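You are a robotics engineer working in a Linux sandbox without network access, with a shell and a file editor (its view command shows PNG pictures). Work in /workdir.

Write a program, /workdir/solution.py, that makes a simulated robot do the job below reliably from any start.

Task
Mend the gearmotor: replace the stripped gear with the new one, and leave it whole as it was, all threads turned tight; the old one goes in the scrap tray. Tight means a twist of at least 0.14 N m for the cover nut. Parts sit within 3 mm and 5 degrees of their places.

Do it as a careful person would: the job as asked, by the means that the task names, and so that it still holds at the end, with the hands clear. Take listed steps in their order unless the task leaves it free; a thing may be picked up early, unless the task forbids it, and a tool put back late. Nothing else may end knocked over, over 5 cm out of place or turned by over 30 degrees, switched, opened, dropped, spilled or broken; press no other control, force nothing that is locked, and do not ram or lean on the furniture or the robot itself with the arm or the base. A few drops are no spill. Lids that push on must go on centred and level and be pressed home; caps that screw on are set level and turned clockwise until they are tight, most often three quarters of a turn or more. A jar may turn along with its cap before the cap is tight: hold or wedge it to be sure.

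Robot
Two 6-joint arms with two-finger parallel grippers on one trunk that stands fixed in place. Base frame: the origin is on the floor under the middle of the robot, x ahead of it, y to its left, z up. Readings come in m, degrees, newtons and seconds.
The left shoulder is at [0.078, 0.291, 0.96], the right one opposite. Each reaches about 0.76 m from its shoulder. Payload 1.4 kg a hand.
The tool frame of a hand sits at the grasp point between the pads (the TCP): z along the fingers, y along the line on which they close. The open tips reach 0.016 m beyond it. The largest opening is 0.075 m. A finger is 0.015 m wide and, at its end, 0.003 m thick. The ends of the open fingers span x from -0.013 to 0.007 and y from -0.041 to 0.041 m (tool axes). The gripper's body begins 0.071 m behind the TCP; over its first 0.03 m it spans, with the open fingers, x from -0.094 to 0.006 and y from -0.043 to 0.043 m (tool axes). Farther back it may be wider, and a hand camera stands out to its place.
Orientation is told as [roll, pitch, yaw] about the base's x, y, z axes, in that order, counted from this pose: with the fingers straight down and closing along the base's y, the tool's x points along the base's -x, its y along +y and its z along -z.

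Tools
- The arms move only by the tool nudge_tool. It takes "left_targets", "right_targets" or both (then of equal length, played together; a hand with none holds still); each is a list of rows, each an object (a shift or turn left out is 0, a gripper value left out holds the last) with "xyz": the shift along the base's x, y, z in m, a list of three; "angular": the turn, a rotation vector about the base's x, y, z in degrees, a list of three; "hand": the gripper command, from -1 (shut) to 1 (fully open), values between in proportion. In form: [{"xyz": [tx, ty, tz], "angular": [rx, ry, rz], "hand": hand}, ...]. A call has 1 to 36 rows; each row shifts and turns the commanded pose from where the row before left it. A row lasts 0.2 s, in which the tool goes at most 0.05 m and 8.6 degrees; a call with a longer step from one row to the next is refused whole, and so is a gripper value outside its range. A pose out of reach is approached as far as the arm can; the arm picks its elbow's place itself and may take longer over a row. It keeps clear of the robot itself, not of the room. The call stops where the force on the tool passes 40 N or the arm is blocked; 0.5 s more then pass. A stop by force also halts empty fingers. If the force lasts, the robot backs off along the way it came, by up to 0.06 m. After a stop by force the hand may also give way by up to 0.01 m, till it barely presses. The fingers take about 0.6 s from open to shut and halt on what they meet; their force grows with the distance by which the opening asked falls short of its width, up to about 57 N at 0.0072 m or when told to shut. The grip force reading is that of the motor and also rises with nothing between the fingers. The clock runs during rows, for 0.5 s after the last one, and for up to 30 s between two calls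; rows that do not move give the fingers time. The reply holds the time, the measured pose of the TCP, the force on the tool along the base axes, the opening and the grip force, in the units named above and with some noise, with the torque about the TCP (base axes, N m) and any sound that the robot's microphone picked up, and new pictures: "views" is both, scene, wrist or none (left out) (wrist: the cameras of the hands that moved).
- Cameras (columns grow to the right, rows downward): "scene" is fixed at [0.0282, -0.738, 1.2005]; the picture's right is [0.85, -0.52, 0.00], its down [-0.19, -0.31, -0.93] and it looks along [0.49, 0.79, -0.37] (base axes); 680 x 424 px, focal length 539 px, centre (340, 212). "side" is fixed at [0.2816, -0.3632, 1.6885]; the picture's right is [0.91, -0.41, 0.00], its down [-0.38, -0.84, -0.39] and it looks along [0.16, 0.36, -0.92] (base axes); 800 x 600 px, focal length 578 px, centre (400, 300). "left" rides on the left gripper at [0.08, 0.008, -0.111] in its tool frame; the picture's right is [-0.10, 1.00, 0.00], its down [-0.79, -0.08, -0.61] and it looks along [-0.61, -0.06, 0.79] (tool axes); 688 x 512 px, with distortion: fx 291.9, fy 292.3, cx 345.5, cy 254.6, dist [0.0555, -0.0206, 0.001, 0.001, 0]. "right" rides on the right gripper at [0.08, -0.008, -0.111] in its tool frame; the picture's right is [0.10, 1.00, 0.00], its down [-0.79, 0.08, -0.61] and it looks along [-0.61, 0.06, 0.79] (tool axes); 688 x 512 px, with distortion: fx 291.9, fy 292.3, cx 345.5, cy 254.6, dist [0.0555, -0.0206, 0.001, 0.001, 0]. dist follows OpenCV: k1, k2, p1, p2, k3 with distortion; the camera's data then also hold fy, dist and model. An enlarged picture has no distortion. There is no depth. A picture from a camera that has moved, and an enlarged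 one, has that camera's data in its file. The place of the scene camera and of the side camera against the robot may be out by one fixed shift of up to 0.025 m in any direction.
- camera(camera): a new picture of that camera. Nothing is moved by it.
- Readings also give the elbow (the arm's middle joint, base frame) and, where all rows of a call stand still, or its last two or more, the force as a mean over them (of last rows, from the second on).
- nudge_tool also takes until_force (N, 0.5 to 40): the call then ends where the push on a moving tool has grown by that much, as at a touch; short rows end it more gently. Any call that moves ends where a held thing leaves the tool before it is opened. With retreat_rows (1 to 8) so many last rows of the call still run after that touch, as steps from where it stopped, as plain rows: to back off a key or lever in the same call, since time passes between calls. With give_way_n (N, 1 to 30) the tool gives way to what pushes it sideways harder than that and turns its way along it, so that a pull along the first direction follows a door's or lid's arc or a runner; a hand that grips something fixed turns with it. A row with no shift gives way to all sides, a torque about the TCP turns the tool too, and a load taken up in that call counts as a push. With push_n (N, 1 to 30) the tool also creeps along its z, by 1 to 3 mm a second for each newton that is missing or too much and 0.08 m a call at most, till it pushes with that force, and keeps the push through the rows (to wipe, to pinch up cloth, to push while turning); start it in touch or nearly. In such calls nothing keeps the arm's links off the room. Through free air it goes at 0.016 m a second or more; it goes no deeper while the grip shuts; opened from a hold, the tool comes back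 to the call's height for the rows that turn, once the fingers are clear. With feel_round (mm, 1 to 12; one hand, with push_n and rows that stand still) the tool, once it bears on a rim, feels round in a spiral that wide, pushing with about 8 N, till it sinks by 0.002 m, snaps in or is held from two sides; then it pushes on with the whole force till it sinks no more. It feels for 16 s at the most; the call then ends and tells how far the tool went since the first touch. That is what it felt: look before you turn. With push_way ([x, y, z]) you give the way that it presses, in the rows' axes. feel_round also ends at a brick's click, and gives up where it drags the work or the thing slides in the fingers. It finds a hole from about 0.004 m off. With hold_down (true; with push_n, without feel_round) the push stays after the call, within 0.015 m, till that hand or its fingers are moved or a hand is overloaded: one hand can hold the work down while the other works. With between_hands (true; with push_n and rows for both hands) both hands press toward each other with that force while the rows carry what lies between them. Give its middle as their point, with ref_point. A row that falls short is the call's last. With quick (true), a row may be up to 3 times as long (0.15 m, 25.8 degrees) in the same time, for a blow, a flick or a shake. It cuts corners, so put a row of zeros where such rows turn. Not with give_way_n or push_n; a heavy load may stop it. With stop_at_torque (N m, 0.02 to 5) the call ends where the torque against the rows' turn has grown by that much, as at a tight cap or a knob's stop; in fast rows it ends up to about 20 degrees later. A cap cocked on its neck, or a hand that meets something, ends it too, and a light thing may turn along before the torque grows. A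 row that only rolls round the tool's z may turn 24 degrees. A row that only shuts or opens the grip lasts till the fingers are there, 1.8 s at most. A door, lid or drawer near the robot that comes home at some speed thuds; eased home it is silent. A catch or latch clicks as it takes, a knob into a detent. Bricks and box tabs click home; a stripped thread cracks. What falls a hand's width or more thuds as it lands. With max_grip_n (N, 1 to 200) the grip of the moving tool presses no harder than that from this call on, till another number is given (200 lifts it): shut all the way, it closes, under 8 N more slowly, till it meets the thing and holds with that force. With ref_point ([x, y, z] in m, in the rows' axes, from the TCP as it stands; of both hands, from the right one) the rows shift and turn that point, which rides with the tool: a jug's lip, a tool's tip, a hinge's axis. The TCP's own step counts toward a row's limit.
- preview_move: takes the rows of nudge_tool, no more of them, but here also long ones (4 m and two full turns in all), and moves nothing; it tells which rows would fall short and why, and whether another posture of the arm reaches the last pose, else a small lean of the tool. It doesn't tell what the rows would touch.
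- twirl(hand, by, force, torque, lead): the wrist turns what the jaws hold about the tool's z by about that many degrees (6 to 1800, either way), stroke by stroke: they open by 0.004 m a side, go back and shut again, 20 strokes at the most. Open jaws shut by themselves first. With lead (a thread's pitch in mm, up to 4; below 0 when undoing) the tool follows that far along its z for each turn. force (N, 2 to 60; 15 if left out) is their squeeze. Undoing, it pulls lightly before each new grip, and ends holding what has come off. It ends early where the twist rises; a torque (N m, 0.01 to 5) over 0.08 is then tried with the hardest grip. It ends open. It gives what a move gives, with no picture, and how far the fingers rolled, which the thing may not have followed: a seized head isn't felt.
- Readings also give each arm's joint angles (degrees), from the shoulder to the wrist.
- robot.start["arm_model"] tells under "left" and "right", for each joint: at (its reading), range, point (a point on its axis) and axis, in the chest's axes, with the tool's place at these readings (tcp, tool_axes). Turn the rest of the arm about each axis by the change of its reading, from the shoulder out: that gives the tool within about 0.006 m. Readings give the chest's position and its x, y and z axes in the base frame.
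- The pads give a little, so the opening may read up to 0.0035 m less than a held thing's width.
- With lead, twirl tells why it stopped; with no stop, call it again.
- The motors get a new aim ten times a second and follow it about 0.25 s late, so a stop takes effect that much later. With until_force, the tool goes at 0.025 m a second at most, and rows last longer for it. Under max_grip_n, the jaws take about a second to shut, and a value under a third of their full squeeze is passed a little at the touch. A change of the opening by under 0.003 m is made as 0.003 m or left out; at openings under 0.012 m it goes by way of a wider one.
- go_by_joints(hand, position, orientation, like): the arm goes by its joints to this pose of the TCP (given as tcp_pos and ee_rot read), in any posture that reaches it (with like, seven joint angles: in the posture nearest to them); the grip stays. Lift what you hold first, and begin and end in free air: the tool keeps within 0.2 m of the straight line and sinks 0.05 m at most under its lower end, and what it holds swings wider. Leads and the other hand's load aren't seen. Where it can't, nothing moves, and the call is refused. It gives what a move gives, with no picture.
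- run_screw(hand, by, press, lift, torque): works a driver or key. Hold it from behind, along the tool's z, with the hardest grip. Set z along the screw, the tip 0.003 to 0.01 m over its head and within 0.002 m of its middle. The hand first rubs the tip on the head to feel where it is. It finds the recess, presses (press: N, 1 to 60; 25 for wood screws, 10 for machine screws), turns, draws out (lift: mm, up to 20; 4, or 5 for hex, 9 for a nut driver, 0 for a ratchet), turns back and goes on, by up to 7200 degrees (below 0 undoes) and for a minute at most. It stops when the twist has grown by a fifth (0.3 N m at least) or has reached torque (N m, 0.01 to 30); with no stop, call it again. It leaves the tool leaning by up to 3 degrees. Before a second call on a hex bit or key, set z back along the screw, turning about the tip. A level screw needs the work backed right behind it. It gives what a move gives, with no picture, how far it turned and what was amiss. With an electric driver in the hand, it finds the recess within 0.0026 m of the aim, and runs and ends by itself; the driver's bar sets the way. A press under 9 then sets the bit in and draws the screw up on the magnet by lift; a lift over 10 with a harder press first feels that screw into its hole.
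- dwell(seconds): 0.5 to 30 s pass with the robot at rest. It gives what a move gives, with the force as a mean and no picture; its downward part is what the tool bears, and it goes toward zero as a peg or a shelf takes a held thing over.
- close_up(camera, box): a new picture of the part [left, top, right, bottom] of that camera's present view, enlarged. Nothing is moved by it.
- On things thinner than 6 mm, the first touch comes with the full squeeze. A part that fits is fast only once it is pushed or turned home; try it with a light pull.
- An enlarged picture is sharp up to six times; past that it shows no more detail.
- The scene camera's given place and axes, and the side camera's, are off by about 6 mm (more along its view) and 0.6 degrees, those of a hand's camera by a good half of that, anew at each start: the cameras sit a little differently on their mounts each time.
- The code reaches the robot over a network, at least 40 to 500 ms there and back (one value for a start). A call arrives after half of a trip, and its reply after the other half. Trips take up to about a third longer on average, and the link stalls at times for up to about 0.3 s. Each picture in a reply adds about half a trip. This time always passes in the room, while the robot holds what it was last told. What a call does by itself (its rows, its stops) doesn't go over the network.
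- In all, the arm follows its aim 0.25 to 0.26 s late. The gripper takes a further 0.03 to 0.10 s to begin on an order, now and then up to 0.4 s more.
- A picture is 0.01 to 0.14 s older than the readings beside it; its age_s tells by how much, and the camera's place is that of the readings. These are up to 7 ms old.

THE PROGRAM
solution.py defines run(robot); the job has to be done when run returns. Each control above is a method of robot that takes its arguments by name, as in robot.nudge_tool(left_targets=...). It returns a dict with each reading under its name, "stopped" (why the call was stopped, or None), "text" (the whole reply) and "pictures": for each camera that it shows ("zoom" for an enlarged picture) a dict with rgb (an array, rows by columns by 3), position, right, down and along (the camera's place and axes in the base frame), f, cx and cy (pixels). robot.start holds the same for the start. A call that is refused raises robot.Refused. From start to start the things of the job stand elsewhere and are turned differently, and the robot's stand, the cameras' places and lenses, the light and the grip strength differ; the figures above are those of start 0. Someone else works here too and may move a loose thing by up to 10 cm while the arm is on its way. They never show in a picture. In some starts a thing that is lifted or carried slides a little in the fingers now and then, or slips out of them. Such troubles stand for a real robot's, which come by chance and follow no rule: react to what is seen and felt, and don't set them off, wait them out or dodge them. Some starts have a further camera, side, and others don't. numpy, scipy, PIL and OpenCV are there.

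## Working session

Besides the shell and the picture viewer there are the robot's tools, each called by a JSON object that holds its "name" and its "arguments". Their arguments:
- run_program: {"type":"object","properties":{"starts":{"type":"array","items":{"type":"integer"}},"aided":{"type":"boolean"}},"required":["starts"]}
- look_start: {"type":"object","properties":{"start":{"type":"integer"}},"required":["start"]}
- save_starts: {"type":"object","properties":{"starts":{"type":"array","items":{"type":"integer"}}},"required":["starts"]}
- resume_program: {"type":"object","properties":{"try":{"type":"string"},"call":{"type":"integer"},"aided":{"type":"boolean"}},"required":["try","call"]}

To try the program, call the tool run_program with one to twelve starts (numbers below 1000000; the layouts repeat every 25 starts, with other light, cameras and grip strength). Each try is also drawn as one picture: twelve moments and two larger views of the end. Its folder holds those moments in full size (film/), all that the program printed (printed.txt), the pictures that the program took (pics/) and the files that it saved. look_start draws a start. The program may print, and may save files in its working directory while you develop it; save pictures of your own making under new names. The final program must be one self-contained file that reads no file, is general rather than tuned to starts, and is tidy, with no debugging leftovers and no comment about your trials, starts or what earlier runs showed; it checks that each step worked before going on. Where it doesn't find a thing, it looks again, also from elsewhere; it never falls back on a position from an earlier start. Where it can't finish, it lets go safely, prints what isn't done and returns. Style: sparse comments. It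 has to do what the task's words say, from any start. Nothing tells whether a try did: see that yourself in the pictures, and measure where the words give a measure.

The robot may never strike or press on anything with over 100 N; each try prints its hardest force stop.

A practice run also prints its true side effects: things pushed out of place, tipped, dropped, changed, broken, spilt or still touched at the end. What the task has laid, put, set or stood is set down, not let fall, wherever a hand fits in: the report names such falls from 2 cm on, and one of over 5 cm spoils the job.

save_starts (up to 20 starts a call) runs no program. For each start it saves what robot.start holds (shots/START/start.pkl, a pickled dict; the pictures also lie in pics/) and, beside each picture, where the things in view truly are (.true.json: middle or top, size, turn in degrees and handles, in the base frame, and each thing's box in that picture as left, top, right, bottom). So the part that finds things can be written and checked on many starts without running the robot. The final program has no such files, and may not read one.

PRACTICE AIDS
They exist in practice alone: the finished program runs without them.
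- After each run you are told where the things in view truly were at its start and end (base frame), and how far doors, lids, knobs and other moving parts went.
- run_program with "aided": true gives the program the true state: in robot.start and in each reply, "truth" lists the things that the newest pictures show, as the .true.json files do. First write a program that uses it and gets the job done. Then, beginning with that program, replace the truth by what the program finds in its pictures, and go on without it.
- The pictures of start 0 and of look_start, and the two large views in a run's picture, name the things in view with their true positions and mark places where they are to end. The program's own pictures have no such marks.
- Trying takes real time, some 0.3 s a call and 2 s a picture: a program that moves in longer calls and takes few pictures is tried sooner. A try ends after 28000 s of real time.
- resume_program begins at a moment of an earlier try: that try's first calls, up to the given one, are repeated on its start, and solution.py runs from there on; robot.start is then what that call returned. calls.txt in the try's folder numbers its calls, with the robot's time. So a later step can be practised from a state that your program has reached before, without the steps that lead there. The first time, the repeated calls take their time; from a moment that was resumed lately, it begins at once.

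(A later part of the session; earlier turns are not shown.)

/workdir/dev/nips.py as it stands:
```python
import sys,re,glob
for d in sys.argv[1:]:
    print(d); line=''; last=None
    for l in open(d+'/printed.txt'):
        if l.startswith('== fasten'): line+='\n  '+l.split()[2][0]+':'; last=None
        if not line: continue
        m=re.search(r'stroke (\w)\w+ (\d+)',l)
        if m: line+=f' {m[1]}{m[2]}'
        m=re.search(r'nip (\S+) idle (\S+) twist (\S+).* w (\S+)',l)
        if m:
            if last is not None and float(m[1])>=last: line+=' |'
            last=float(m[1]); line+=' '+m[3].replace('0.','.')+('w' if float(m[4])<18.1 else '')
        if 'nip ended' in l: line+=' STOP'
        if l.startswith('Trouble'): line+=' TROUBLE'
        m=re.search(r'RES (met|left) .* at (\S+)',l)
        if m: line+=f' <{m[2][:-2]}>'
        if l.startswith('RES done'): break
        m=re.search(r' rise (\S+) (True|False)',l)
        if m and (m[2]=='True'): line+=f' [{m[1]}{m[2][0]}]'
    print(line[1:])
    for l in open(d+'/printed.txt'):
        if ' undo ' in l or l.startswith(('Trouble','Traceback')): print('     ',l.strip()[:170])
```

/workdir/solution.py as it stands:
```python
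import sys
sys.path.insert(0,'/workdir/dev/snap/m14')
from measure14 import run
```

{"name": "run_program", "arguments": {"starts": [401,404,405,407,408,410,411,412,413,418,422,424], "aided": true}}

```text
start 401: the program ran to its end; ended at 1298 s after 788 calls; force stops 0; side effects: none; picture: runs/063_start401/film.png
truly, at the start (base frame, m): new gear middle [0.468, -0.029, 0.747], turned -23.0 degrees; black gear middle [0.46, 0.211, 0.807], turned -90.0 degrees; blue gear middle [0.46, 0.185, 0.814], turned -90.0 degrees; gold gear middle [0.46, 0.158, 0.821], turned -90.0 degrees; output gear middle [0.46, 0.129, 0.839], turned -90.0 degrees; gear cover plate middle [0.46, 0.18, 0.841], turned -90.0 degrees; cover nut middle [0.46, 0.278, 0.845], turned -90.0 degrees; cover nut middle [0.46, 0.082, 0.845], turned -90.0 degrees; stripped gear middle [0.46, 0.237, 0.8], turned -90.0 degrees; scrap tray top [0.46, -0.2, 0.744], turned -90.0 degrees; scrap tray middle [0.46, -0.2, 0.757], turned -90.0 degrees
truly, at the end (base frame, m): new gear middle [0.46, 0.237, 0.8], turned 52.0 degrees; black gear middle [0.46, 0.211, 0.807], turned -86.0 degrees; blue gear middle [0.46, 0.185, 0.814], turned -97.0 degrees; gold gear middle [0.46, 0.157, 0.821], turned -86.0 degrees; output gear middle [0.46, 0.129, 0.839], turned -75.0 degrees; gear cover plate middle [0.46, 0.181, 0.841], turned -90.0 degrees; cover nut middle [0.46, 0.278, 0.845], turned -20.0 degrees; cover nut middle [0.46, 0.082, 0.845], turned -76.0 degrees; stripped gear middle [0.458, -0.198, 0.751], turned -25.0 degrees; scrap tray top [0.46, -0.2, 0.744], turned -90.0 degrees; scrap tray middle [0.46, -0.2, 0.757], turned -90.0 degrees
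RES job over
RES first nut undo idle -0.02 start -36.0 -0.12@-36.0 -0.17@-35.0 -0.25@-34.0 -0.31@-31.0 -0.24@-26.0 -0.23@-21.0 end -20.0
RES second nut undo idle -0.01 start -91.0 -0.18@-91.0 -0.18@-91.0 -0.30@-90.0 -0.34@-87.0 -0.33@-82.0 -0.25@-76.0 end -76.0

start 404: the program ran to its end; ended at 1572 s after 798 calls; force stops 0; side effects: none; picture: runs/063_start404/film.png
truly, at the start (base frame, m): new gear middle [0.375, 0.01, 0.747], turned 57.0 degrees; black gear middle [0.46, 0.111, 0.807], turned -90.0 degrees; blue gear middle [0.46, 0.085, 0.814], turned -90.0 degrees; gold gear middle [0.46, 0.058, 0.821], turned -90.0 degrees; output gear middle [0.46, 0.029, 0.839], turned -90.0 degrees; gear cover plate middle [0.46, 0.08, 0.841], turned -90.0 degrees; cover nut middle [0.46, 0.178, 0.845], turned -90.0 degrees; cover nut middle [0.46, -0.018, 0.845], turned -90.0 degrees; stripped gear middle [0.46, 0.137, 0.8], turned -90.0 degrees; scrap tray top [0.46, -0.3, 0.744], turned -90.0 degrees; scrap tray middle [0.46, -0.3, 0.757], turned -90.0 degrees; leaflet middle [0.702, 0.103, 0.873], turned -69.0 degrees
truly, at the end (base frame, m): new gear middle [0.46, 0.137, 0.8], turned 72.0 degrees; black gear middle [0.46, 0.111, 0.807], turned -82.0 degrees; blue gear middle [0.46, 0.085, 0.814], turned -152.0 degrees; gold gear middle [0.46, 0.058, 0.821], turned -25.0 degrees; output gear middle [0.46, 0.029, 0.839], turned -90.0 degrees; gear cover plate middle [0.46, 0.079, 0.841], turned -90.0 degrees; cover nut middle [0.46, 0.178, 0.845], turned -64.0 degrees; cover nut middle [0.46, -0.018, 0.845], turned 155.0 degrees; stripped gear middle [0.465, -0.303, 0.751], turned -107.0 degrees; scrap tray top [0.46,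 -0.3, 0.744], turned -90.0 degrees; scrap tray middle [0.46, -0.3, 0.757], turned -90.0 degrees
RES job over
RES first nut undo idle -0.02 start -76.0 -0.12@-76.0 -0.17@-76.0 -0.20@-75.0 -0.35@-74.0 -0.31@-70.0 -0.24@-64.0 end -64.0
RES second nut undo idle -0.01 start 147.0 -0.13@148.0 -0.30@148.0 -0.35@150.0 -0.33@151.0 -0.27@152.0 -0.19@153.0 -0.16@153.0 -0.11@154.0 -0.26@154.0 end 155.0

start 405: the program ran to its end; ended at 1360 s after 837 calls; force stops 0; side effects: none; picture: runs/063_start405/film.png
truly, at the start (base frame, m): new gear middle [0.554, -0.043, 0.747], turned -126.0 degrees; black gear middle [0.46, 0.061, 0.807], turned -90.0 degrees; blue gear middle [0.46, 0.035, 0.814], turned -90.0 degrees; gold gear middle [0.46, 0.008, 0.821], turned -90.0 degrees; output gear middle [0.46, -0.021, 0.839], turned -90.0 degrees; gear cover plate middle [0.46, 0.03, 0.841], turned -90.0 degrees; cover nut middle [0.46, 0.128, 0.845], turned -90.0 degrees; cover nut middle [0.46, -0.068, 0.845], turned -90.0 degrees; stripped gear middle [0.46, 0.087, 0.8], turned -90.0 degrees; scrap tray top [0.438, -0.286, 0.744], turned -153.0 degrees; scrap tray middle [0.438, -0.286, 0.757], turned -153.0 degrees; leaflet middle [0.701, 0.043, 0.873], turned -93.0 degrees
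truly, at the end (base frame, m): new gear middle [0.46, 0.087, 0.8], turned -155.0 degrees; black gear middle [0.46, 0.061, 0.807], turned -87.0 degrees; blue gear middle [0.46, 0.035, 0.814], turned -94.0 degrees; gold gear middle [0.46, 0.007, 0.821], turned -86.0 degrees; output gear middle [0.46, -0.021, 0.839], turned -139.0 degrees; gear cover plate middle [0.46, 0.03, 0.841], turned -90.0 degrees; cover nut middle [0.46, 0.128, 0.845], turned -117.0 degrees; cover nut middle [0.46, -0.068, 0.845], turned -176.0 degrees; stripped gear middle [0.445, -0.284, 0.751], turned -60.0 degrees; scrap tray top [0.438, -0.286, 0.744], turned -153.0 degrees; scrap tray middle [0.438, -0.286, 0.757], turned -153.0 degrees
RES job over
RES first nut undo idle 0.01 start -121.0 -0.10@-121.0 -0.13@-121.0 -0.24@-120.0 -0.32@-120.0 -0.26@-119.0 -0.16@-118.0 -0.19@-118.0 -0.09@-118.0 -0.17@-117.0 end -117.0
RES second nut undo idle -0.01 start 171.0 -0.10@171.0 -0.11@176.0 -0.15@179.0 -0.25@180.0 -0.27@-176.0 end -176.0

start 407: the program ran to its end; ended at 1401 s after 853 calls; force stops 0; side effects: none; picture: runs/063_start407/film.png
truly, at the start (base frame, m): new gear middle [0.293, -0.207, 0.747], turned 95.0 degrees; black gear middle [0.46, 0.111, 0.807], turned -90.0 degrees; blue gear middle [0.46, 0.085, 0.814], turned -90.0 degrees; gold gear middle [0.46, 0.058, 0.821], turned -90.0 degrees; output gear middle [0.46, 0.029, 0.839], turned -90.0 degrees; gear cover plate middle [0.46, 0.08, 0.841], turned -90.0 degrees; cover nut middle [0.46, 0.178, 0.845], turned -90.0 degrees; cover nut middle [0.46, -0.018, 0.845], turned -90.0 degrees; stripped gear middle [0.46, 0.137, 0.8], turned -90.0 degrees; scrap tray top [0.46, -0.3, 0.744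], turned -90.0 degrees; scrap tray middle [0.46, -0.3, 0.757], turned -90.0 degrees; leaflet middle [0.681, 0.039, 0.873], turned -100.0 degrees
truly, at the end (base frame, m): new gear middle [0.46, 0.137, 0.8], turned -26.0 degrees; black gear middle [0.46, 0.111, 0.807], turned -88.0 degrees; blue gear middle [0.46, 0.085, 0.814], turned -97.0 degrees; gold gear middle [0.46, 0.058, 0.821], turned -95.0 degrees; output gear middle [0.46, 0.029, 0.839], turned -92.0 degrees; gear cover plate middle [0.459, 0.081, 0.841], turned -90.0 degrees; cover nut middle [0.46, 0.178, 0.845], turned -72.0 degrees; cover nut middle [0.46, -0.018, 0.845], turned 170.0 degrees; stripped gear middle [0.465, -0.303, 0.751], turned -110.0 degrees; scrap tray top [0.46, -0.3, 0.744], turned -90.0 degrees; scrap tray middle [0.46, -0.3, 0.757], turned -90.0 degrees
Trouble: stopped in row 7 (left hand): the held thing left the tool; the commanded pose is now the measured one.
RES job over
RES first nut undo idle 0.01 start -85.0 -0.04@-85.0 -0.14@-85.0 -0.33@-84.0 -0.30@-82.0 -0.31@-77.0 -0.25@-72.0 end -72.0
RES second nut undo idle -0.02 start 153.0 -0.06@154.0 -0.09@154.0 -0.21@154.0 -0.33@155.0 -0.34@160.0 -0.26@164.0 -0.24@170.0 end 170.0

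start 408: the program ran to its end; ended at 1326 s after 821 calls; force stops 0; side effects: none; picture: runs/063_start408/film.png
truly, at the start (base frame, m): new gear middle [0.355, -0.19, 0.747], turned -11.0 degrees; black gear middle [0.41, 0.161, 0.807], turned -90.0 degrees; blue gear middle [0.41, 0.135, 0.814], turned -90.0 degrees; gold gear middle [0.41, 0.108, 0.821], turned -90.0 degrees; output gear middle [0.41, 0.079, 0.839], turned -90.0 degrees; gear cover plate middle [0.41, 0.13, 0.841], turned -90.0 degrees; cover nut middle [0.41, 0.228, 0.845], turned -90.0 degrees; cover nut middle [0.41, 0.032, 0.845], turned -90.0 degrees; stripped gear middle [0.41, 0.187, 0.8], turned -90.0 degrees; scrap tray top [0.439, -0.075, 0.744], turned -71.0 degrees; scrap tray middle [0.439, -0.075, 0.757], turned -71.0 degrees
truly, at the end (base frame, m): new gear middle [0.41, 0.187, 0.8], turned 6.0 degrees; black gear middle [0.41, 0.161, 0.807], turned -89.0 degrees; blue gear middle [0.41, 0.135, 0.814], turned -168.0 degrees; gold gear middle [0.41, 0.107, 0.821], turned -101.0 degrees; output gear middle [0.41, 0.079, 0.839], turned -45.0 degrees; gear cover plate middle [0.411, 0.13, 0.841], turned -90.0 degrees; cover nut middle [0.41, 0.228, 0.845], turned -36.0 degrees; cover nut middle [0.41, 0.032, 0.845], turned 167.0 degrees; stripped gear middle [0.433, -0.058, 0.751], turned 154.0 degrees; scrap tray top [0.439, -0.075, 0.744], turned -71.0 degrees; scrap tray middle [0.439, -0.075, 0.757], turned -71.0 degrees
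Trouble: the blue gear is not where it was.
Trouble: stopped in row 9 (left hand): the held thing left the tool; the commanded pose is now the measured one.
RES job over
RES first nut undo idle -0.00 start -50.0 -0.18@-50.0 -0.30@-49.0 -0.37@-47.0 -0.43@-42.0 -0.27@-36.0 end -36.0
RES second nut undo idle 0.00 start 155.0 -0.34@157.0 -0.32@162.0 -0.23@167.0 end 167.0

start 410: the program ran to its end; ended at 1247 s after 780 calls; force stops 0; side effects: none; picture: runs/063_start410/film.png
truly, at the start (base frame, m): new gear middle [0.396, 0.313, 0.747], turned -137.0 degrees; black gear middle [0.46, 0.261, 0.807], turned -90.0 degrees; blue gear middle [0.46, 0.235, 0.814], turned -90.0 degrees; gold gear middle [0.46, 0.208, 0.821], turned -90.0 degrees; output gear middle [0.46, 0.179, 0.839], turned -90.0 degrees; gear cover plate middle [0.46, 0.23, 0.841], turned -90.0 degrees; cover nut middle [0.46, 0.328, 0.845], turned -90.0 degrees; cover nut middle [0.46, 0.132, 0.845], turned -90.0 degrees; stripped gear middle [0.46, 0.287, 0.8], turned -90.0 degrees; scrap tray top [0.46, -0.15, 0.744], turned -90.0 degrees; scrap tray middle [0.46, -0.15, 0.757], turned -90.0 degrees
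truly, at the end (base frame, m): new gear middle [0.46, 0.287, 0.8], turned -62.0 degrees; black gear middle [0.46, 0.261, 0.807], turned -87.0 degrees; blue gear middle [0.46, 0.235, 0.814], turned -157.0 degrees; gold gear middle [0.46, 0.208, 0.821], turned -133.0 degrees; output gear middle [0.46, 0.179, 0.839], turned -90.0 degrees; gear cover plate middle [0.46, 0.23, 0.841], turned -90.0 degrees; cover nut middle [0.46, 0.328, 0.845], turned -73.0 degrees; cover nut middle [0.46, 0.132, 0.845], turned -22.0 degrees; stripped gear middle [0.466, -0.151, 0.751], turned -119.0 degrees; scrap tray top [0.46, -0.15, 0.744], turned -90.0 degrees; scrap tray middle [0.46, -0.15, 0.757], turned -90.0 degrees
Trouble: the gold gear is not where it was.
RES job over
RES first nut undo idle -0.01 start -88.0 -0.13@-87.0 -0.14@-87.0 -0.26@-87.0 -0.36@-84.0 -0.34@-79.0 -0.29@-73.0 end -73.0
RES second nut undo idle -0.00 start -35.0 -0.36@-35.0 -0.36@-32.0 -0.37@-27.0 -0.33@-22.0 end -22.0

start 411: the program ran to its end; ended at 1364 s after 855 calls; force stops 0; side effects: none; picture: runs/063_start411/film.png
truly, at the start (base frame, m): new gear middle [0.483, -0.089, 0.747], turned -26.0 degrees; black gear middle [0.51, 0.211, 0.807], turned -90.0 degrees; blue gear middle [0.51, 0.185, 0.814], turned -90.0 degrees; gold gear middle [0.51, 0.158, 0.821], turned -90.0 degrees; output gear middle [0.51, 0.129, 0.839], turned -90.0 degrees; gear cover plate middle [0.51, 0.18, 0.841], turned -90.0 degrees; cover nut middle [0.51, 0.278, 0.845], turned -90.0 degrees; cover nut middle [0.51, 0.082, 0.845], turned -90.0 degrees; stripped gear middle [0.51, 0.237, 0.8], turned -90.0 degrees; scrap tray top [0.51, -0.2, 0.744], turned -90.0 degrees;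 scrap tray middle [0.51, -0.2, 0.757], turned -90.0 degrees
truly, at the end (base frame, m): new gear middle [0.51, 0.237, 0.8], turned -75.0 degrees; black gear middle [0.51, 0.211, 0.807], turned -88.0 degrees; blue gear middle [0.51, 0.185, 0.814], turned -78.0 degrees; gold gear middle [0.51, 0.157, 0.821], turned -86.0 degrees; output gear middle [0.51, 0.129, 0.839], turned -91.0 degrees; gear cover plate middle [0.51, 0.179, 0.841], turned -90.0 degrees; cover nut middle [0.51, 0.278, 0.845], turned -77.0 degrees; cover nut middle [0.51, 0.082, 0.845], turned -115.0 degrees; stripped gear middle [0.509, -0.2, 0.751], turned -25.0 degrees; scrap tray top [0.51, -0.2, 0.744], turned -90.0 degrees; scrap tray middle [0.51, -0.2, 0.757], turned -90.0 degrees
RES job over
RES first nut undo idle -0.01 start -90.0 -0.23@-89.0 -0.13@-86.0 -0.15@-84.0 -0.08@-79.0 -0.07@-77.0 end -77.0
RES second nut undo idle -0.00 start -119.0 -0.09@-119.0 -0.25@-119.0 -0.32@-118.0 -0.32@-117.0 -0.26@-116.0 -0.19@-116.0 -0.10@-116.0 -0.17@-115.0 -0.26@-115.0 end -115.0

start 412: the program ran to its end; ended at 1452 s after 898 calls; force stops 0; side effects: none; picture: runs/063_start412/film.png
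truly, at the start (base frame, m): new gear middle [0.374, 0.115, 0.747], turned -87.0 degrees; black gear middle [0.46, 0.061, 0.807], turned -90.0 degrees; blue gear middle [0.46, 0.035, 0.814], turned -90.0 degrees; gold gear middle [0.46, 0.008, 0.821], turned -90.0 degrees; output gear middle [0.46, -0.021, 0.839], turned -90.0 degrees; gear cover plate middle [0.46, 0.03, 0.841], turned -90.0 degrees; cover nut middle [0.46, 0.128, 0.845], turned -90.0 degrees; cover nut middle [0.46, -0.068, 0.845], turned -90.0 degrees; stripped gear middle [0.46, 0.087, 0.8], turned -90.0 degrees; scrap tray top [0.46, -0.35, 0.744], turned -90.0 degrees; scrap tray middle [0.46, -0.35, 0.757], turned -90.0 degrees
truly, at the end (base frame, m): new gear middle [0.46, 0.087, 0.8], turned -88.0 degrees; black gear middle [0.46, 0.061, 0.807], turned 31.0 degrees; blue gear middle [0.46, 0.035, 0.814], turned -90.0 degrees; gold gear middle [0.46, 0.008, 0.821], turned -94.0 degrees; output gear middle [0.46, -0.021, 0.839], turned -74.0 degrees; gear cover plate middle [0.46, 0.031, 0.841], turned -90.0 degrees; cover nut middle [0.46, 0.128, 0.845], turned -73.0 degrees; cover nut middle [0.46, -0.068, 0.845], turned -142.0 degrees; stripped gear middle [0.469, -0.355, 0.751], turned -90.0 degrees; scrap tray top [0.46, -0.35, 0.744], turned -90.0 degrees; scrap tray middle [0.46, -0.35, 0.757], turned -90.0 degrees
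Trouble: stopped in row 5 (right hand): the held thing left the tool; the commanded pose is now the measured one.
Trouble: the new gear is not where it was.
Trouble: the second nut lies otherwise than it seemed.
RES job over
RES first nut undo idle -0.00 start -86.0 -0.16@-86.0 -0.14@-85.0 -0.22@-85.0 -0.31@-83.0 -0.34@-78.0 -0.33@-73.0 end -73.0
RES second nut undo idle -0.01 start -154.0 -0.14@-154.0 -0.23@-153.0 -0.34@-152.0 -0.31@-147.0 -0.33@-142.0 end -142.0

start 413: the program ran to its end; ended at 1647 s after 876 calls; force stops 0; side effects: none; picture: runs/063_start413/film.png
truly, at the start (base frame, m): new gear middle [0.368, -0.083, 0.751], turned -112.0 degrees; black gear middle [0.46, 0.161, 0.807], turned -90.0 degrees; blue gear middle [0.46, 0.135, 0.814], turned -90.0 degrees; gold gear middle [0.46, 0.108, 0.821], turned -90.0 degrees; output gear middle [0.46, 0.079, 0.839], turned -90.0 degrees; gear cover plate middle [0.46, 0.13, 0.841], turned -90.0 degrees; cover nut middle [0.46, 0.228, 0.845], turned -90.0 degrees; cover nut middle [0.46, 0.032, 0.845], turned -90.0 degrees; stripped gear middle [0.46, 0.187, 0.8], turned -90.0 degrees; scrap tray top [0.46, -0.25, 0.744], turned -90.0 degrees; scrap tray middle [0.46, -0.25, 0.757], turned -90.0 degrees
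truly, at the end (base frame, m): new gear middle [0.46, 0.187, 0.8], turned -38.0 degrees; black gear middle [0.46, 0.161, 0.807], turned -86.0 degrees; blue gear middle [0.46, 0.135, 0.814], turned -98.0 degrees; gold gear middle [0.46, 0.108, 0.821], turned -96.0 degrees; output gear middle [0.46, 0.079, 0.839], turned -90.0 degrees; gear cover plate middle [0.46, 0.13, 0.841], turned -90.0 degrees; cover nut middle [0.46, 0.228, 0.845], turned -50.0 degrees; cover nut middle [0.46, 0.032, 0.845], turned -116.0 degrees; stripped gear middle [0.46, -0.25, 0.751], turned -23.0 degrees; scrap tray top [0.46, -0.25, 0.744], turned -90.0 degrees; scrap tray middle [0.46, -0.25, 0.757], turned -90.0 degrees
Trouble: the stripped gear is not where it was.
RES job over
RES first nut undo idle -0.01 start -65.0 -0.20@-65.0 -0.13@-64.0 -0.10@-64.0 -0.10@-64.0 -0.18@-63.0 -0.21@-60.0 -0.22@-56.0 -0.21@-51.0 end -50.0
RES second nut undo idle -0.02 start -121.0 -0.12@-121.0 -0.04@-121.0 -0.15@-120.0 -0.24@-120.0 -0.31@-119.0 -0.25@-118.0 -0.02@-117.0 -0.10@-116.0 -0.05@-116.0 end -116.0

start 418: the program ran to its end; ended at 1767 s after 893 calls; force stops 0; side effects: none; picture: runs/063_start418/film.png
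truly, at the start (base frame, m): new gear middle [0.563, 0.166, 0.753], turned -88.0 degrees; black gear middle [0.51, 0.161, 0.807], turned -90.0 degrees; blue gear middle [0.51, 0.135, 0.814], turned -90.0 degrees; gold gear middle [0.51, 0.108, 0.821], turned -90.0 degrees; output gear middle [0.51, 0.079, 0.839], turned -90.0 degrees; gear cover plate middle [0.51, 0.13, 0.841], turned -90.0 degrees; cover nut middle [0.51, 0.228, 0.845], turned -90.0 degrees; cover nut middle [0.51, 0.032, 0.845], turned -90.0 degrees; stripped gear middle [0.51, 0.187, 0.8], turned -90.0 degrees; scrap tray top [0.51, -0.25, 0.744], turned -90.0 degrees; scrap tray middle [0.51, -0.25, 0.757], turned -90.0 degrees
truly, at the end (base frame, m): new gear middle [0.51, 0.187, 0.8], turned -147.0 degrees; black gear middle [0.51, 0.161, 0.807], turned -83.0 degrees; blue gear middle [0.51, 0.135, 0.814], turned -83.0 degrees; gold gear middle [0.51, 0.107, 0.821], turned -85.0 degrees; output gear middle [0.51, 0.079, 0.839], turned -90.0 degrees; gear cover plate middle [0.51, 0.13, 0.841], turned -90.0 degrees; cover nut middle [0.51, 0.228, 0.845], turned -150.0 degrees; cover nut middle [0.51, 0.032, 0.845], turned -61.0 degrees; stripped gear middle [0.509, -0.257, 0.751], turned -26.0 degrees; scrap tray top [0.51, -0.25, 0.744], turned -90.0 degrees; scrap tray middle [0.51, -0.25, 0.757], turned -90.0 degrees
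Trouble: the cover is not where it was.
RES job over
RES first nut undo idle 0.02 start -156.0 -0.21@-155.0 -0.18@-155.0 -0.13@-155.0 -0.19@-154.0 -0.31@-154.0 -0.37@-153.0 -0.36@-151.0 -0.25@-151.0 -0.16@-150.0 end -150.0
RES second nut undo idle 0.00 start -76.0 -0.18@-76.0 -0.45@-75.0 -0.27@-71.0 -0.27@-66.0 -0.20@-61.0 end -61.0

start 422: the program ran to its end; ended at 1703 s after 845 calls; force stops 0; side effects: none; picture: runs/063_start422/film.png
truly, at the start (base frame, m): new gear middle [0.404, 0.129, 0.747], turned -34.0 degrees; black gear middle [0.51, 0.161, 0.807], turned -90.0 degrees; blue gear middle [0.51, 0.135, 0.814], turned -90.0 degrees; gold gear middle [0.51, 0.108, 0.821], turned -90.0 degrees; output gear middle [0.51, 0.079, 0.839], turned -90.0 degrees; gear cover plate middle [0.51, 0.13, 0.841], turned -90.0 degrees; cover nut middle [0.51, 0.228, 0.845], turned -90.0 degrees; cover nut middle [0.51, 0.032, 0.845], turned -90.0 degrees; stripped gear middle [0.51, 0.187, 0.8], turned -90.0 degrees; scrap tray top [0.51, -0.25, 0.744], turned -90.0 degrees; scrap tray middle [0.51, -0.25, 0.757], turned -90.0 degrees
truly, at the end (base frame, m): new gear middle [0.51, 0.187, 0.8], turned -93.0 degrees; black gear middle [0.51, 0.161, 0.807], turned -87.0 degrees; blue gear middle [0.51, 0.135, 0.814], turned -82.0 degrees; gold gear middle [0.51, 0.108, 0.821], turned -24.0 degrees; output gear middle [0.51, 0.079, 0.839], turned -90.0 degrees; gear cover plate middle [0.51, 0.129, 0.841], turned -90.0 degrees; cover nut middle [0.51, 0.228, 0.845], turned -60.0 degrees; cover nut middle [0.51, 0.032, 0.845], turned -119.0 degrees; stripped gear middle [0.508, -0.255, 0.751], turned -24.0 degrees; scrap tray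 top [0.51, -0.25, 0.744], turned -90.0 degrees; scrap tray middle [0.51, -0.25, 0.757], turned -90.0 degrees
RES job over
RES first nut undo idle 0.01 start -72.0 -0.10@-72.0 -0.12@-72.0 -0.24@-71.0 -0.35@-70.0 -0.31@-65.0 -0.29@-60.0 end -60.0
RES second nut undo idle -0.01 start -124.0 -0.06@-124.0 -0.08@-124.0 -0.17@-123.0 -0.34@-122.0 -0.29@-121.0 -0.22@-120.0 -0.15@-120.0 -0.13@-119.0 -0.10@-119.0 end -119.0

start 424: the program ran to its end; ended at 1448 s after 796 calls; force stops 0; side effects: none; picture: runs/063_start424/film.png
truly, at the start (base frame, m): new gear middle [0.304, -0.209, 0.747], turned 14.0 degrees; black gear middle [0.46, 0.111, 0.807], turned -90.0 degrees; blue gear middle [0.46, 0.085, 0.814], turned -90.0 degrees; gold gear middle [0.46, 0.058, 0.821], turned -90.0 degrees; output gear middle [0.46, 0.029, 0.839], turned -90.0 degrees; gear cover plate middle [0.46, 0.08, 0.841], turned -90.0 degrees; cover nut middle [0.46, 0.178, 0.845], turned -90.0 degrees; cover nut middle [0.46, -0.018, 0.845], turned -90.0 degrees; stripped gear middle [0.46, 0.137, 0.8], turned -90.0 degrees; scrap tray top [0.46, -0.3, 0.744], turned -90.0 degrees; leaflet middle [0.63, 0.113, 0.873], turned -90.0 degrees; scrap tray middle [0.46, -0.3, 0.757], turned -90.0 degrees
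truly, at the end (base frame, m): new gear middle [0.46, 0.137, 0.8], turned -44.0 degrees; black gear middle [0.46, 0.111, 0.807], turned -27.0 degrees; blue gear middle [0.46, 0.085, 0.814], turned -93.0 degrees; gold gear middle [0.46, 0.058, 0.821], turned -139.0 degrees; output gear middle [0.46, 0.029, 0.839], turned -91.0 degrees; gear cover plate middle [0.46, 0.081, 0.841], turned -90.0 degrees; cover nut middle [0.46, 0.178, 0.845], turned -64.0 degrees; cover nut middle [0.46, -0.018, 0.845], turned -180.0 degrees; stripped gear middle [0.474, -0.307, 0.751], turned -111.0 degrees; scrap tray top [0.46, -0.3, 0.744], turned -90.0 degrees; scrap tray middle [0.46, -0.3, 0.757], turned -90.0 degrees
RES job over
RES first nut undo idle -0.00 start -78.0 -0.18@-78.0 -0.11@-77.0 -0.10@-77.0 -0.22@-77.0 -0.30@-74.0 -0.31@-69.0 -0.22@-64.0 end -64.0
RES second nut undo idle 0.01 start 168.0 -0.35@170.0 -0.38@175.0 -0.29@180.0 end -180.0
```

```bash
cd /workdir; cp dev/old/solution_v14.py solution.py; python dev/nips.py runs/055_start3{50,52,53,56,64,65,66,67,69,71,73} | cut -c1-200
```

```text
runs/055_start350
  f: l10 [0.20T] .13 .20 .18 .22 .29 .35 .38 <-30>
  s: r30 [0.09T] .11 .14 .18 .11 .12 .24 .17 .26 .29 .32 .34 .23 .31 .13 <-29>
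  f: l10 <-30> .24 .29 .35 .40 <-45>
  s: r30 <-29> .21 .16 .10 .23 .32 .34 .30 .14 .17 .15 <-33>
  f: l10 <-45> .18 .15 .32 .40 <-47>
  s: r30 <-33> .28 .23 .19 .09 .25 .33 .30 <-36>
  f: l10 <-47> .24 .16 .24 .38 .43 <-50>
  s: r30 <-36> .25 .30 .19 .11 .18 .29 .39 <-39>
      RES first nut undo idle 0.01 start -50.0 -0.22@-50.0 -0.15@-49.0 -0.21@-49.0 -0.36@-46.0 -0.36@-42.0 -0.32@-37.0 end -37.0
      RES second nut undo idle -0.02 start -39.0 -0.18@-38.0 -0.27@-37.0 -0.32@-36.0 -0.31@-35.0 -0.21@-34.0 -0.15@-33.0 -0.06@-33.0 -0.15@-33.0 -0.24@-32.0 end -32.0
runs/055_start352
  f: l0 [0.51T] .12 .20 .17 .25 .25 .27 .16 .05 .09 .18 <-16>
  s: l0 [0.00T] .11 .10 .15 .20 .19 .18 .14 .05 .08 .21 .29 .22 .19 .10 .06 .10 <-74>
  f: l0 <-16> .13 .17 .13 .08 .08 .14 .24 .25 .28 .22 .17 .05 .05 <-34>
  s: l0 <-74> .17 .10 .07 .13 .20 .33 .20 .15 .11 .03 .18 <-76>
  f: l0 <-34> .07 .24 .22 .20 .15 .05 .03 .14 .33 .21 .15 .08 .02 .16 .25 <-38>
  s: l0 <-76> .21 .18 .12 .06 .26 .26 .28 .19 .16 .08 .11 <-79>
  f: l0 <-38> .01 .13 .24 .26 .15 .13 .03 .05 .21 <-40>
  s: l0 <-79> .27 .17 .11 .06 .10 .25 .28 .20 .17 .10 .09 .21 <-82>
      Trouble: the new gear is not where it was.
      RES first nut undo idle -0.00 start -40.0 -0.17@-39.0 -0.07@-39.0 -0.02@-39.0 -0.16@-39.0 -0.25@-38.0 -0.31@-34.0 -0.22@-29.0 -0.19@-24.0 end -24.0
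      RES second nut undo idle -0.02 start -81.0 -0.10@-81.0 -0.19@-81.0 -0.27@-80.0 -0.21@-79.0 -0.21@-79.0 -0.05@-78.0 -0.06@-78.0 -0.16@-78.0 -0.26@-77.0 end -77.0
runs/055_start353
  f: l10 [0.20T] .14 .21 .21 .30 .31 .40 <-166>
  s: l30 [-0.01T] .13 .10 .17 .19 .14 .14 .23 .27 .30 .28 .34 .37 <-126>
  f: l10 <-165> .30 .34 .37 <-177>
  s: l30 <-126> .19 .10 .13 .18 .17 .15 .33 .28 .28 .19 .20 .20 .17 <-172>
  f: l10 <-177> .22 .33 .39 <-179>
  s: l30 <-172> .13 .20 .40 .32 <-173>
  f: l10 <-179> .18 .31 .38 <178>
  s: l30 <-173> .14 .31 .42 <-174>
      RES first nut undo idle 0.01 start 178.0 -0.32@-179.0 -0.25@-174.0 -0.27@-169.0 end -169.0
      RES second nut undo idle -0.00 start -174.0 -0.25@-174.0 -0.29@-173.0 -0.16@-172.0 -0.09@-172.0 -0.19@-172.0 -0.36@-171.0 -0.30@-170.0 -0.32@-169.0 -0.25@-168.0 end -168.
runs/055_start356
  f: l10 [0.10T] .14 .20 .17 .16 .22 .24 .29 .33 .33 .43 <-143>
  s: l10 [0.38T] .15 .20 .24 .29 .34 .40 <-117>
  f: l10 <-143> .12 .21 .41 .51 <-145>
  s: l10 <-117> .37 .45 <-123>
  f: l10 <-145> .18 .18 .25 .41 .41 <-147>
  s: l10 <-122> .31 .37 <-124>
  f: l10 <-147> .28 .15 .18 .33 .43 <-149>
  s: l10 <-124> .27 .42 <-125>
      RES first nut undo idle -0.01 start -149.0 -0.21@-149.0 -0.18@-148.0 -0.17@-148.0 -0.30@-147.0 -0.36@-144.0 -0.36@-139.0 -0.27@-134.0 end -134.0
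      RES second nut undo idle -0.01 start -125.0 -0.33@-124.0 -0.37@-120.0 -0.28@-115.0 -0.26@-110.0 end -110.0
runs/055_start364
  f: l10 [0.04T] .18 .25 .26 .29 .35 .36 <-159>
  s: l30 [0.24T] .21 .19 .21 .26 .30 .34 .37 <-69>
  f: l10 <-159> .22 .28 .36 .30 .20 .15 .21 <-173>
  s: l30 <-69> .36 .45 <-72>
  f: l10 <-173> .20 .34 .42 <-176>
  s: l30 <-72> .25 .38 .30 .26 .20 .14 .20 <-75>
  f: l10 <-176> .15 .21 .41 .42 <-179>
  s: l30 <-75> .19 .34 .37 <-77>
      Trouble: the fingers missed the second nut.
      Trouble: the fingers missed the second nut.
      RES first nut undo idle -0.01 start -179.0 -0.30@-178.0 -0.27@-177.0 -0.16@-177.0 -0.15@-176.0 -0.20@-176.0 -0.29@-173.0 -0.25@-168.0 -0.25@-163.0 end -162.0
      RES second nut undo idle -0.01 start -77.0 -0.34@-76.0 -0.29@-75.0 -0.16@-74.0 -0.16@-73.0 -0.11@-73.0 -0.25@-72.0 -0.27@-71.0 -0.31@-66.0 -0.31@-61.0 end -61.0
runs/055_start365
  f: l10 [0.20T] .11 .17 .19 .25 .29 .33 .37 <-176>
  s: l40 [-0.01T] .08 .00 .20 .08 .18 .23 .19 .19 .25 .28 .23 .24 .16 .21 .01 <-128>
  f: l10 <-176> .30 .33 .39 <172>
  s: l40 <-128> .15 .17 .07 .19 .30 .29 .23 .23 .12 .18 <-131>
  f: l10 <172> .17 .24 .36 .41 <167>
  s: l40 <-131> .23 .16 .11 .11 .24 .35 .27 .17 .13 .10 .14 <-134>
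  f: l10 <167> .13 .14 .26 .39 .38 <164>
  s: l40 <-134> .12 .18 .22 .29 .25 .20 .11 .21 .28 <-149>
      Trouble: stopped in row 12 (left hand): the held thing left the tool; the commanded pose is now the measured one.
      Trouble: the gold gear lies otherwise than it seemed.
      RES first nut undo idle -0.02 start 164.0 -0.16@165.0 -0.06@165.0 -0.18@166.0 -0.29@166.0 -0.32@171.0 -0.24@176.0 end 176.0
      RES second nut undo idle -0.02 start -149.0 -0.19@-149.0 -0.15@-148.0 -0.17@-148.0 -0.03@-147.0 -0.13@-147.0 -0.30@-146.0 -0.26@-145.0 -0.24@-144.0 -0.15@-143.0 end -143.
runs/055_start366
  f: r20 [0.12T] .14 .20 .22 .27 .30 .29 .16 .25 .22 <151>
  s: r0 [0.42T] .21 .24 .25 .19 .11 .03 .16 .23 <-112>
  f: r20 <151> .28 .28 .24 .16 .13 .13 .17 <147>
  s: r0 <-112> .12 .23 .32 .35 .20 .15 .09 .12 <-115>
  f: r20 <147> .17 .31 .27 .21 .17 .08 .13 .23 <144>
  s: r0 <-115> .07 .17 .25 .31 .23 .16 .16 .12 .23 <-118>
  f: r20 <144> .08 .20 .29 .19 .17 .09 .11 .19 <142>
  s: r0 <-118> .11 .08 .23 .33 .27 .20 .10 .07 .18 <-120>
      Trouble: the black gear is not where it was.
      RES first nut undo idle 0.00 start 142.0 -0.19@143.0 -0.18@144.0 -0.13@144.0 -0.08@144.0 -0.13@144.0 -0.24@145.0 -0.21@150.0 -0.21@155.0 end 155.0
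      RES second nut undo idle -0.02 start -120.0 -0.10@-119.0 -0.14@-119.0 -0.08@-119.0 -0.14@-119.0 -0.26@-118.0 -0.27@-113.0 -0.19@-108.0 end -108.0
runs/055_start367
  f: r10 [0.27T] .10 .16 .19 .22 .25 .34 .33 .36 <-88>
  s: r0 [0.33T] .19 .13 .16 .26 .28 .31 .33 .42 <78>
  f: r10 <-88> .27 .31 .39 <-97>
  s: r0 <78> .18 .34 .38 <74>
  f: r10 <-97> .17 .24 .39 .42 <-102>
  s: r0 <74> .18 .32 .45 <73>
  f: r10 <-102> .20 .12 .28 .38 .40 <-104>
  s: r0 <73> .19 .25 .40 .42 <71>
      RES first nut undo idle -0.00 start -104.0 -0.23@-104.0 -0.20@-103.0 -0.12@-103.0 -0.23@-103.0 -0.33@-100.0 -0.29@-95.0 -0.27@-90.0 end -90.0
      RES second nut undo idle -0.02 start 71.0 -0.23@71.0 -0.24@72.0 -0.12@73.0 -0.11@73.0 -0.18@74.0 -0.30@75.0 -0.27@80.0 -0.24@85.0 end 85.0
runs/055_start369
  f: l10 [0.20T] .25 .15 .08 .08 .21 .32 .35 .33 .25 .17 .06 <-172>
  s: l30 [-0.01T] .14 .13 .21 .18 .31 .26 .25 .12 .09 .07 <-37>
  f: l10 <-172> .24 .29 .31 .35 .32 .23 .15 <173>
  s: l30 <-37> .22 .20 .11 .05 .18 .31 .28 .22 .13 .04 .08 <-40>
  f: l10 <173> .09 .03 .14 .27 .32 .23 .19 .08 .03 .26 <170>
  s: l30 <-40> .19 .13 .13 .15 .24 .29 .14 .11 .12 .25 .25 <-61>
  f: l10 <170> .23 .17 .12 .23 .35 .34 <168>
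  s: l30 <-61> .12 .00 .05 .20 .31 .30 .16 .10 .02 .22 <-63>
      RES first nut undo idle 0.00 start 168.0 -0.11@168.0 -0.12@169.0 -0.25@169.0 -0.37@170.0 -0.30@175.0 -0.24@180.0 end 180.0
      RES second nut undo idle 0.01 start -63.0 -0.10@-63.0 -0.14@-62.0 -0.18@-62.0 -0.29@-61.0 -0.29@-61.0 -0.21@-60.0 -0.16@-59.0 -0.05@-59.0 -0.05@-59.0 end -59.0
runs/055_start371
  f: l0 [0.51T] .13 .19 .18 .28 .33 .34 .36 <-59>
  s: r10 [0.20T] .07 .07 .17 .22 .20 .27 .32 .35 .38 <-164>
  f: l0 <-59> .20 .29 .30 .33 .33 .19 .11 <-74>
  s: r10 <-164> .13 .26 .40 .36 <-166>
  f: l0 <-74> .10 .14 .23 .31 .42 <-77>
  s: r10 <-166> .15 .18 .34 .41 <-168>
  f: l0 <-77> .18 .11 .21 .33 .39 <-79>
  s: r10 <-168> .13 .16 .30 .37 .36 <-170>
      RES first nut undo idle 0.01 start -79.0 -0.21@-78.0 -0.14@-78.0 -0.17@-77.0 -0.24@-77.0 -0.36@-74.0 -0.31@-69.0 -0.27@-64.0 end -64.0
      RES second nut undo idle 0.00 start -170.0 -0.22@-169.0 -0.20@-169.0 -0.10@-168.0 -0.16@-168.0 -0.40@-167.0 -0.33@-163.0 -0.27@-157.0 end -157.0
runs/055_start373
  f: l10 [0.16T] .16 .19 .24 .24 .31 .36 .43 <-93>
  s: r30 [0.27T] .04 .08 .14 .13 .18 .11 .08 .24 .19 .29 .25 .31 .26 .26 .15 <-101>
  f: l10 <-93> .11 .12 .20 .26 .16 .18 .20 .32 .23 .20 .25 .37 .42 <-146>
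  s: r30 <-101> .31 .23 .32 .21 .19 .19 .30 <-110>
  f: l10 <-146> .40 .36 <-147>
  s: r30 <-110> .13 .25 .19 .20 .15 .19 .22 .27 .23 .24 .31 .24 .20 <-167>
  f: l10 <-147> .40 .33 <-148>
  s: r30 <-167> .25 .30 .30 .31 .30 .36 .54 <165>
      Trouble: the new gear lies otherwise than it seemed.
      Trouble: the new gear lies otherwise than it seemed.
      RES first nut undo idle -0.01 start -148.0 -0.18@-147.0 -0.28@-147.0 -0.39@-146.0 -0.42@-144.0 -0.35@-143.0 -0.26@-142.0 -0.16@-142.0 -0.16@-142.0 -0.30@-141.0 end -141.0
      RES second nut undo idle -0.02 start 165.0 -0.20@166.0 -0.31@166.0 -0.35@167.0 -0.30@168.0 -0.25@169.0 -0.12@170.0 -0.12@170.0 -0.21@170.0 -0.34@171.0 end 171.0
```

```bash
cd /workdir; for r in 063_start411 063_start413; do echo "## $r"; tail -n 260 runs/$r/calls.txt | awk '{k=$4; if(k=="nudge_tool"){n++} else {if(n) printf "%dn ", n; n=0; printf "[%s %s %s] ", $1,$2,substr(k,1,3)}} END{print ""}'; done; ls runs/063_start411/pics | grep png | tail -n 70 | tr '\n' ' '
```

```text
## 063_start411
13n [609 1064.8 cam] [610 1064.9 clo] 2n [613 1068.7 cam] 2n [616 1072.0 cam] 2n [619 1076.4 cam] 19n [639 1103.0 cam] [640 1103.2 clo] 2n [643 1106.9 cam] 2n [646 1110.0 cam] 2n [649 1114.0 cam] 17n [667 1137.5 cam] [668 1137.7 clo] 2n [671 1141.4 cam] 2n [674 1144.7 cam] 2n [677 1149.1 cam] 15n [693 1170.0 cam] [694 1170.1 clo] 2n [697 1173.8 cam] 3n [701 1177.7 cam] 2n [704 1181.7 cam] 27n [732 1219.1 cam] [733 1219.2 clo] 2n [736 1224.0 cam] 2n [739 1227.3 cam] 2n [742 1231.8 cam] 16n [759 1254.3 cam] [760 1254.4 clo] 2n [763 1258.1 cam] 2n [766 1261.2 cam] 2n [769 1265.2 cam] 16n [786 1287.1 cam] [787 1287.3 clo] 4n [792 1296.4 cam] 2n [795 1299.7 cam] 2n [798 1304.1 cam] 4n [803 1312.2 cam] 2n [806 1314.7 cam] 1n [808 1316.2 cam] 1n [810 1317.7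 cam] 1n [812 1319.2 cam] 1n [814 1320.7 cam] 2n [817 1323.6 cam] 2n [820 1327.1 cam] 2n [823 1330.2 cam] 2n [826 1334.2 cam] 4n [831 1341.4 cam] 2n [834 1343.9 cam] 1n [836 1345.4 cam] 1n [838 1346.9 cam] 1n [840 1348.4 cam] 1n [842 1349.9 cam] 1n [844 1351.4 cam] 1n [846 1353.0 cam] 1n [848 1354.5 cam] 1n [850 1356.0 cam] 2n [853 1358.9 cam] 
## 063_start413
1n [618 1257.0 cam] [619 1257.6 clo] 2n [622 1262.3 cam] 2n [625 1266.5 cam] 2n [628 1272.2 cam] 18n [647 1302.5 cam] [648 1303.0 clo] 2n [651 1307.8 cam] 2n [654 1311.8 cam] 2n [657 1316.7 cam] 19n [677 1348.6 cam] [678 1349.1 clo] 2n [681 1353.8 cam] 2n [684 1358.1 cam] 2n [687 1363.6 cam] 18n [706 1393.4 cam] [707 1393.9 clo] 3n [711 1399.9 cam] 2n [714 1403.8 cam] 3n [718 1409.8 cam] 20n [739 1443.2 cam] [740 1443.7 clo] 2n [743 1448.7 cam] 2n [746 1452.9 cam] 2n [749 1458.5 cam] 19n [769 1490.8 cam] [770 1491.4 clo] 2n [773 1496.3 cam] 2n [776 1500.3 cam] 2n [779 1505.3 cam] 20n [800 1538.7 cam] [801 1539.2 clo] 4n [806 1549.8 cam] 2n [809 1554.0 cam] 2n [812 1559.6 cam] 4n [817 1569.3 cam] 2n [820 1572.7 cam] 1n [822 1574.9 cam] 1n [824 1577.0 cam] 1n [826 1579.2 cam] 1n [828 1581.3 cam] 1n [830 1583.5 cam] 1n [832 1585.7 cam] 1n [834 1588.0 cam] 2n [837 1591.8 cam] 2n [840 1596.4 cam] 2n [843 1600.4 cam] 2n [846 1605.4 cam] 5n [852 1616.3 cam] 2n [855 1619.7 cam] 1n [857 1621.8 cam] 1n [859 1624.2 cam] 1n [861 1626.4 cam] 1n [863 1628.5 cam] 1n [865 1630.7 cam] 1n [867 1632.9 cam] 1n [869 1635.0 cam] 1n [871 1637.2 cam] 2n [874 1641.1 cam] 
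533_left.png 537_left.png 538_zoom.png 582_left.png 583_zoom.png 586_left.png 587_zoom.png 590_left.png 591_zoom.png 597_left.png 600_left.png 603_left.png 606_left.png 607_zoom.png 662_left.png 663_zoom.png 666_left.png 669_left.png 672_left.png 692_left.png 693_zoom.png 696_left.png 699_left.png 703_left.png 721_left.png 722_zoom.png 725_left.png 728_left.png 731_left.png 747_left.png 748_zoom.png 752_left.png 756_left.png 759_left.png 787_left.png 788_zoom.png 791_left.png 794_left.png 797_left.png 815_left.png 816_zoom.png 819_left.png 822_left.png 825_left.png 842_left.png 843_zoom.png 848_left.png 851_left.png 855_left.png 860_left.png 863_left.png 865_left.png 867_left.png 869_left.png 871_left.png 874_left.png 877_left.png 880_left.png 883_left.png 888_left.png 891_left.png 893_left.png 895_left.png 897_left.png 899_left.png 901_left.png 903_left.png 905_left.png 907_left.png 910_left.png 
```

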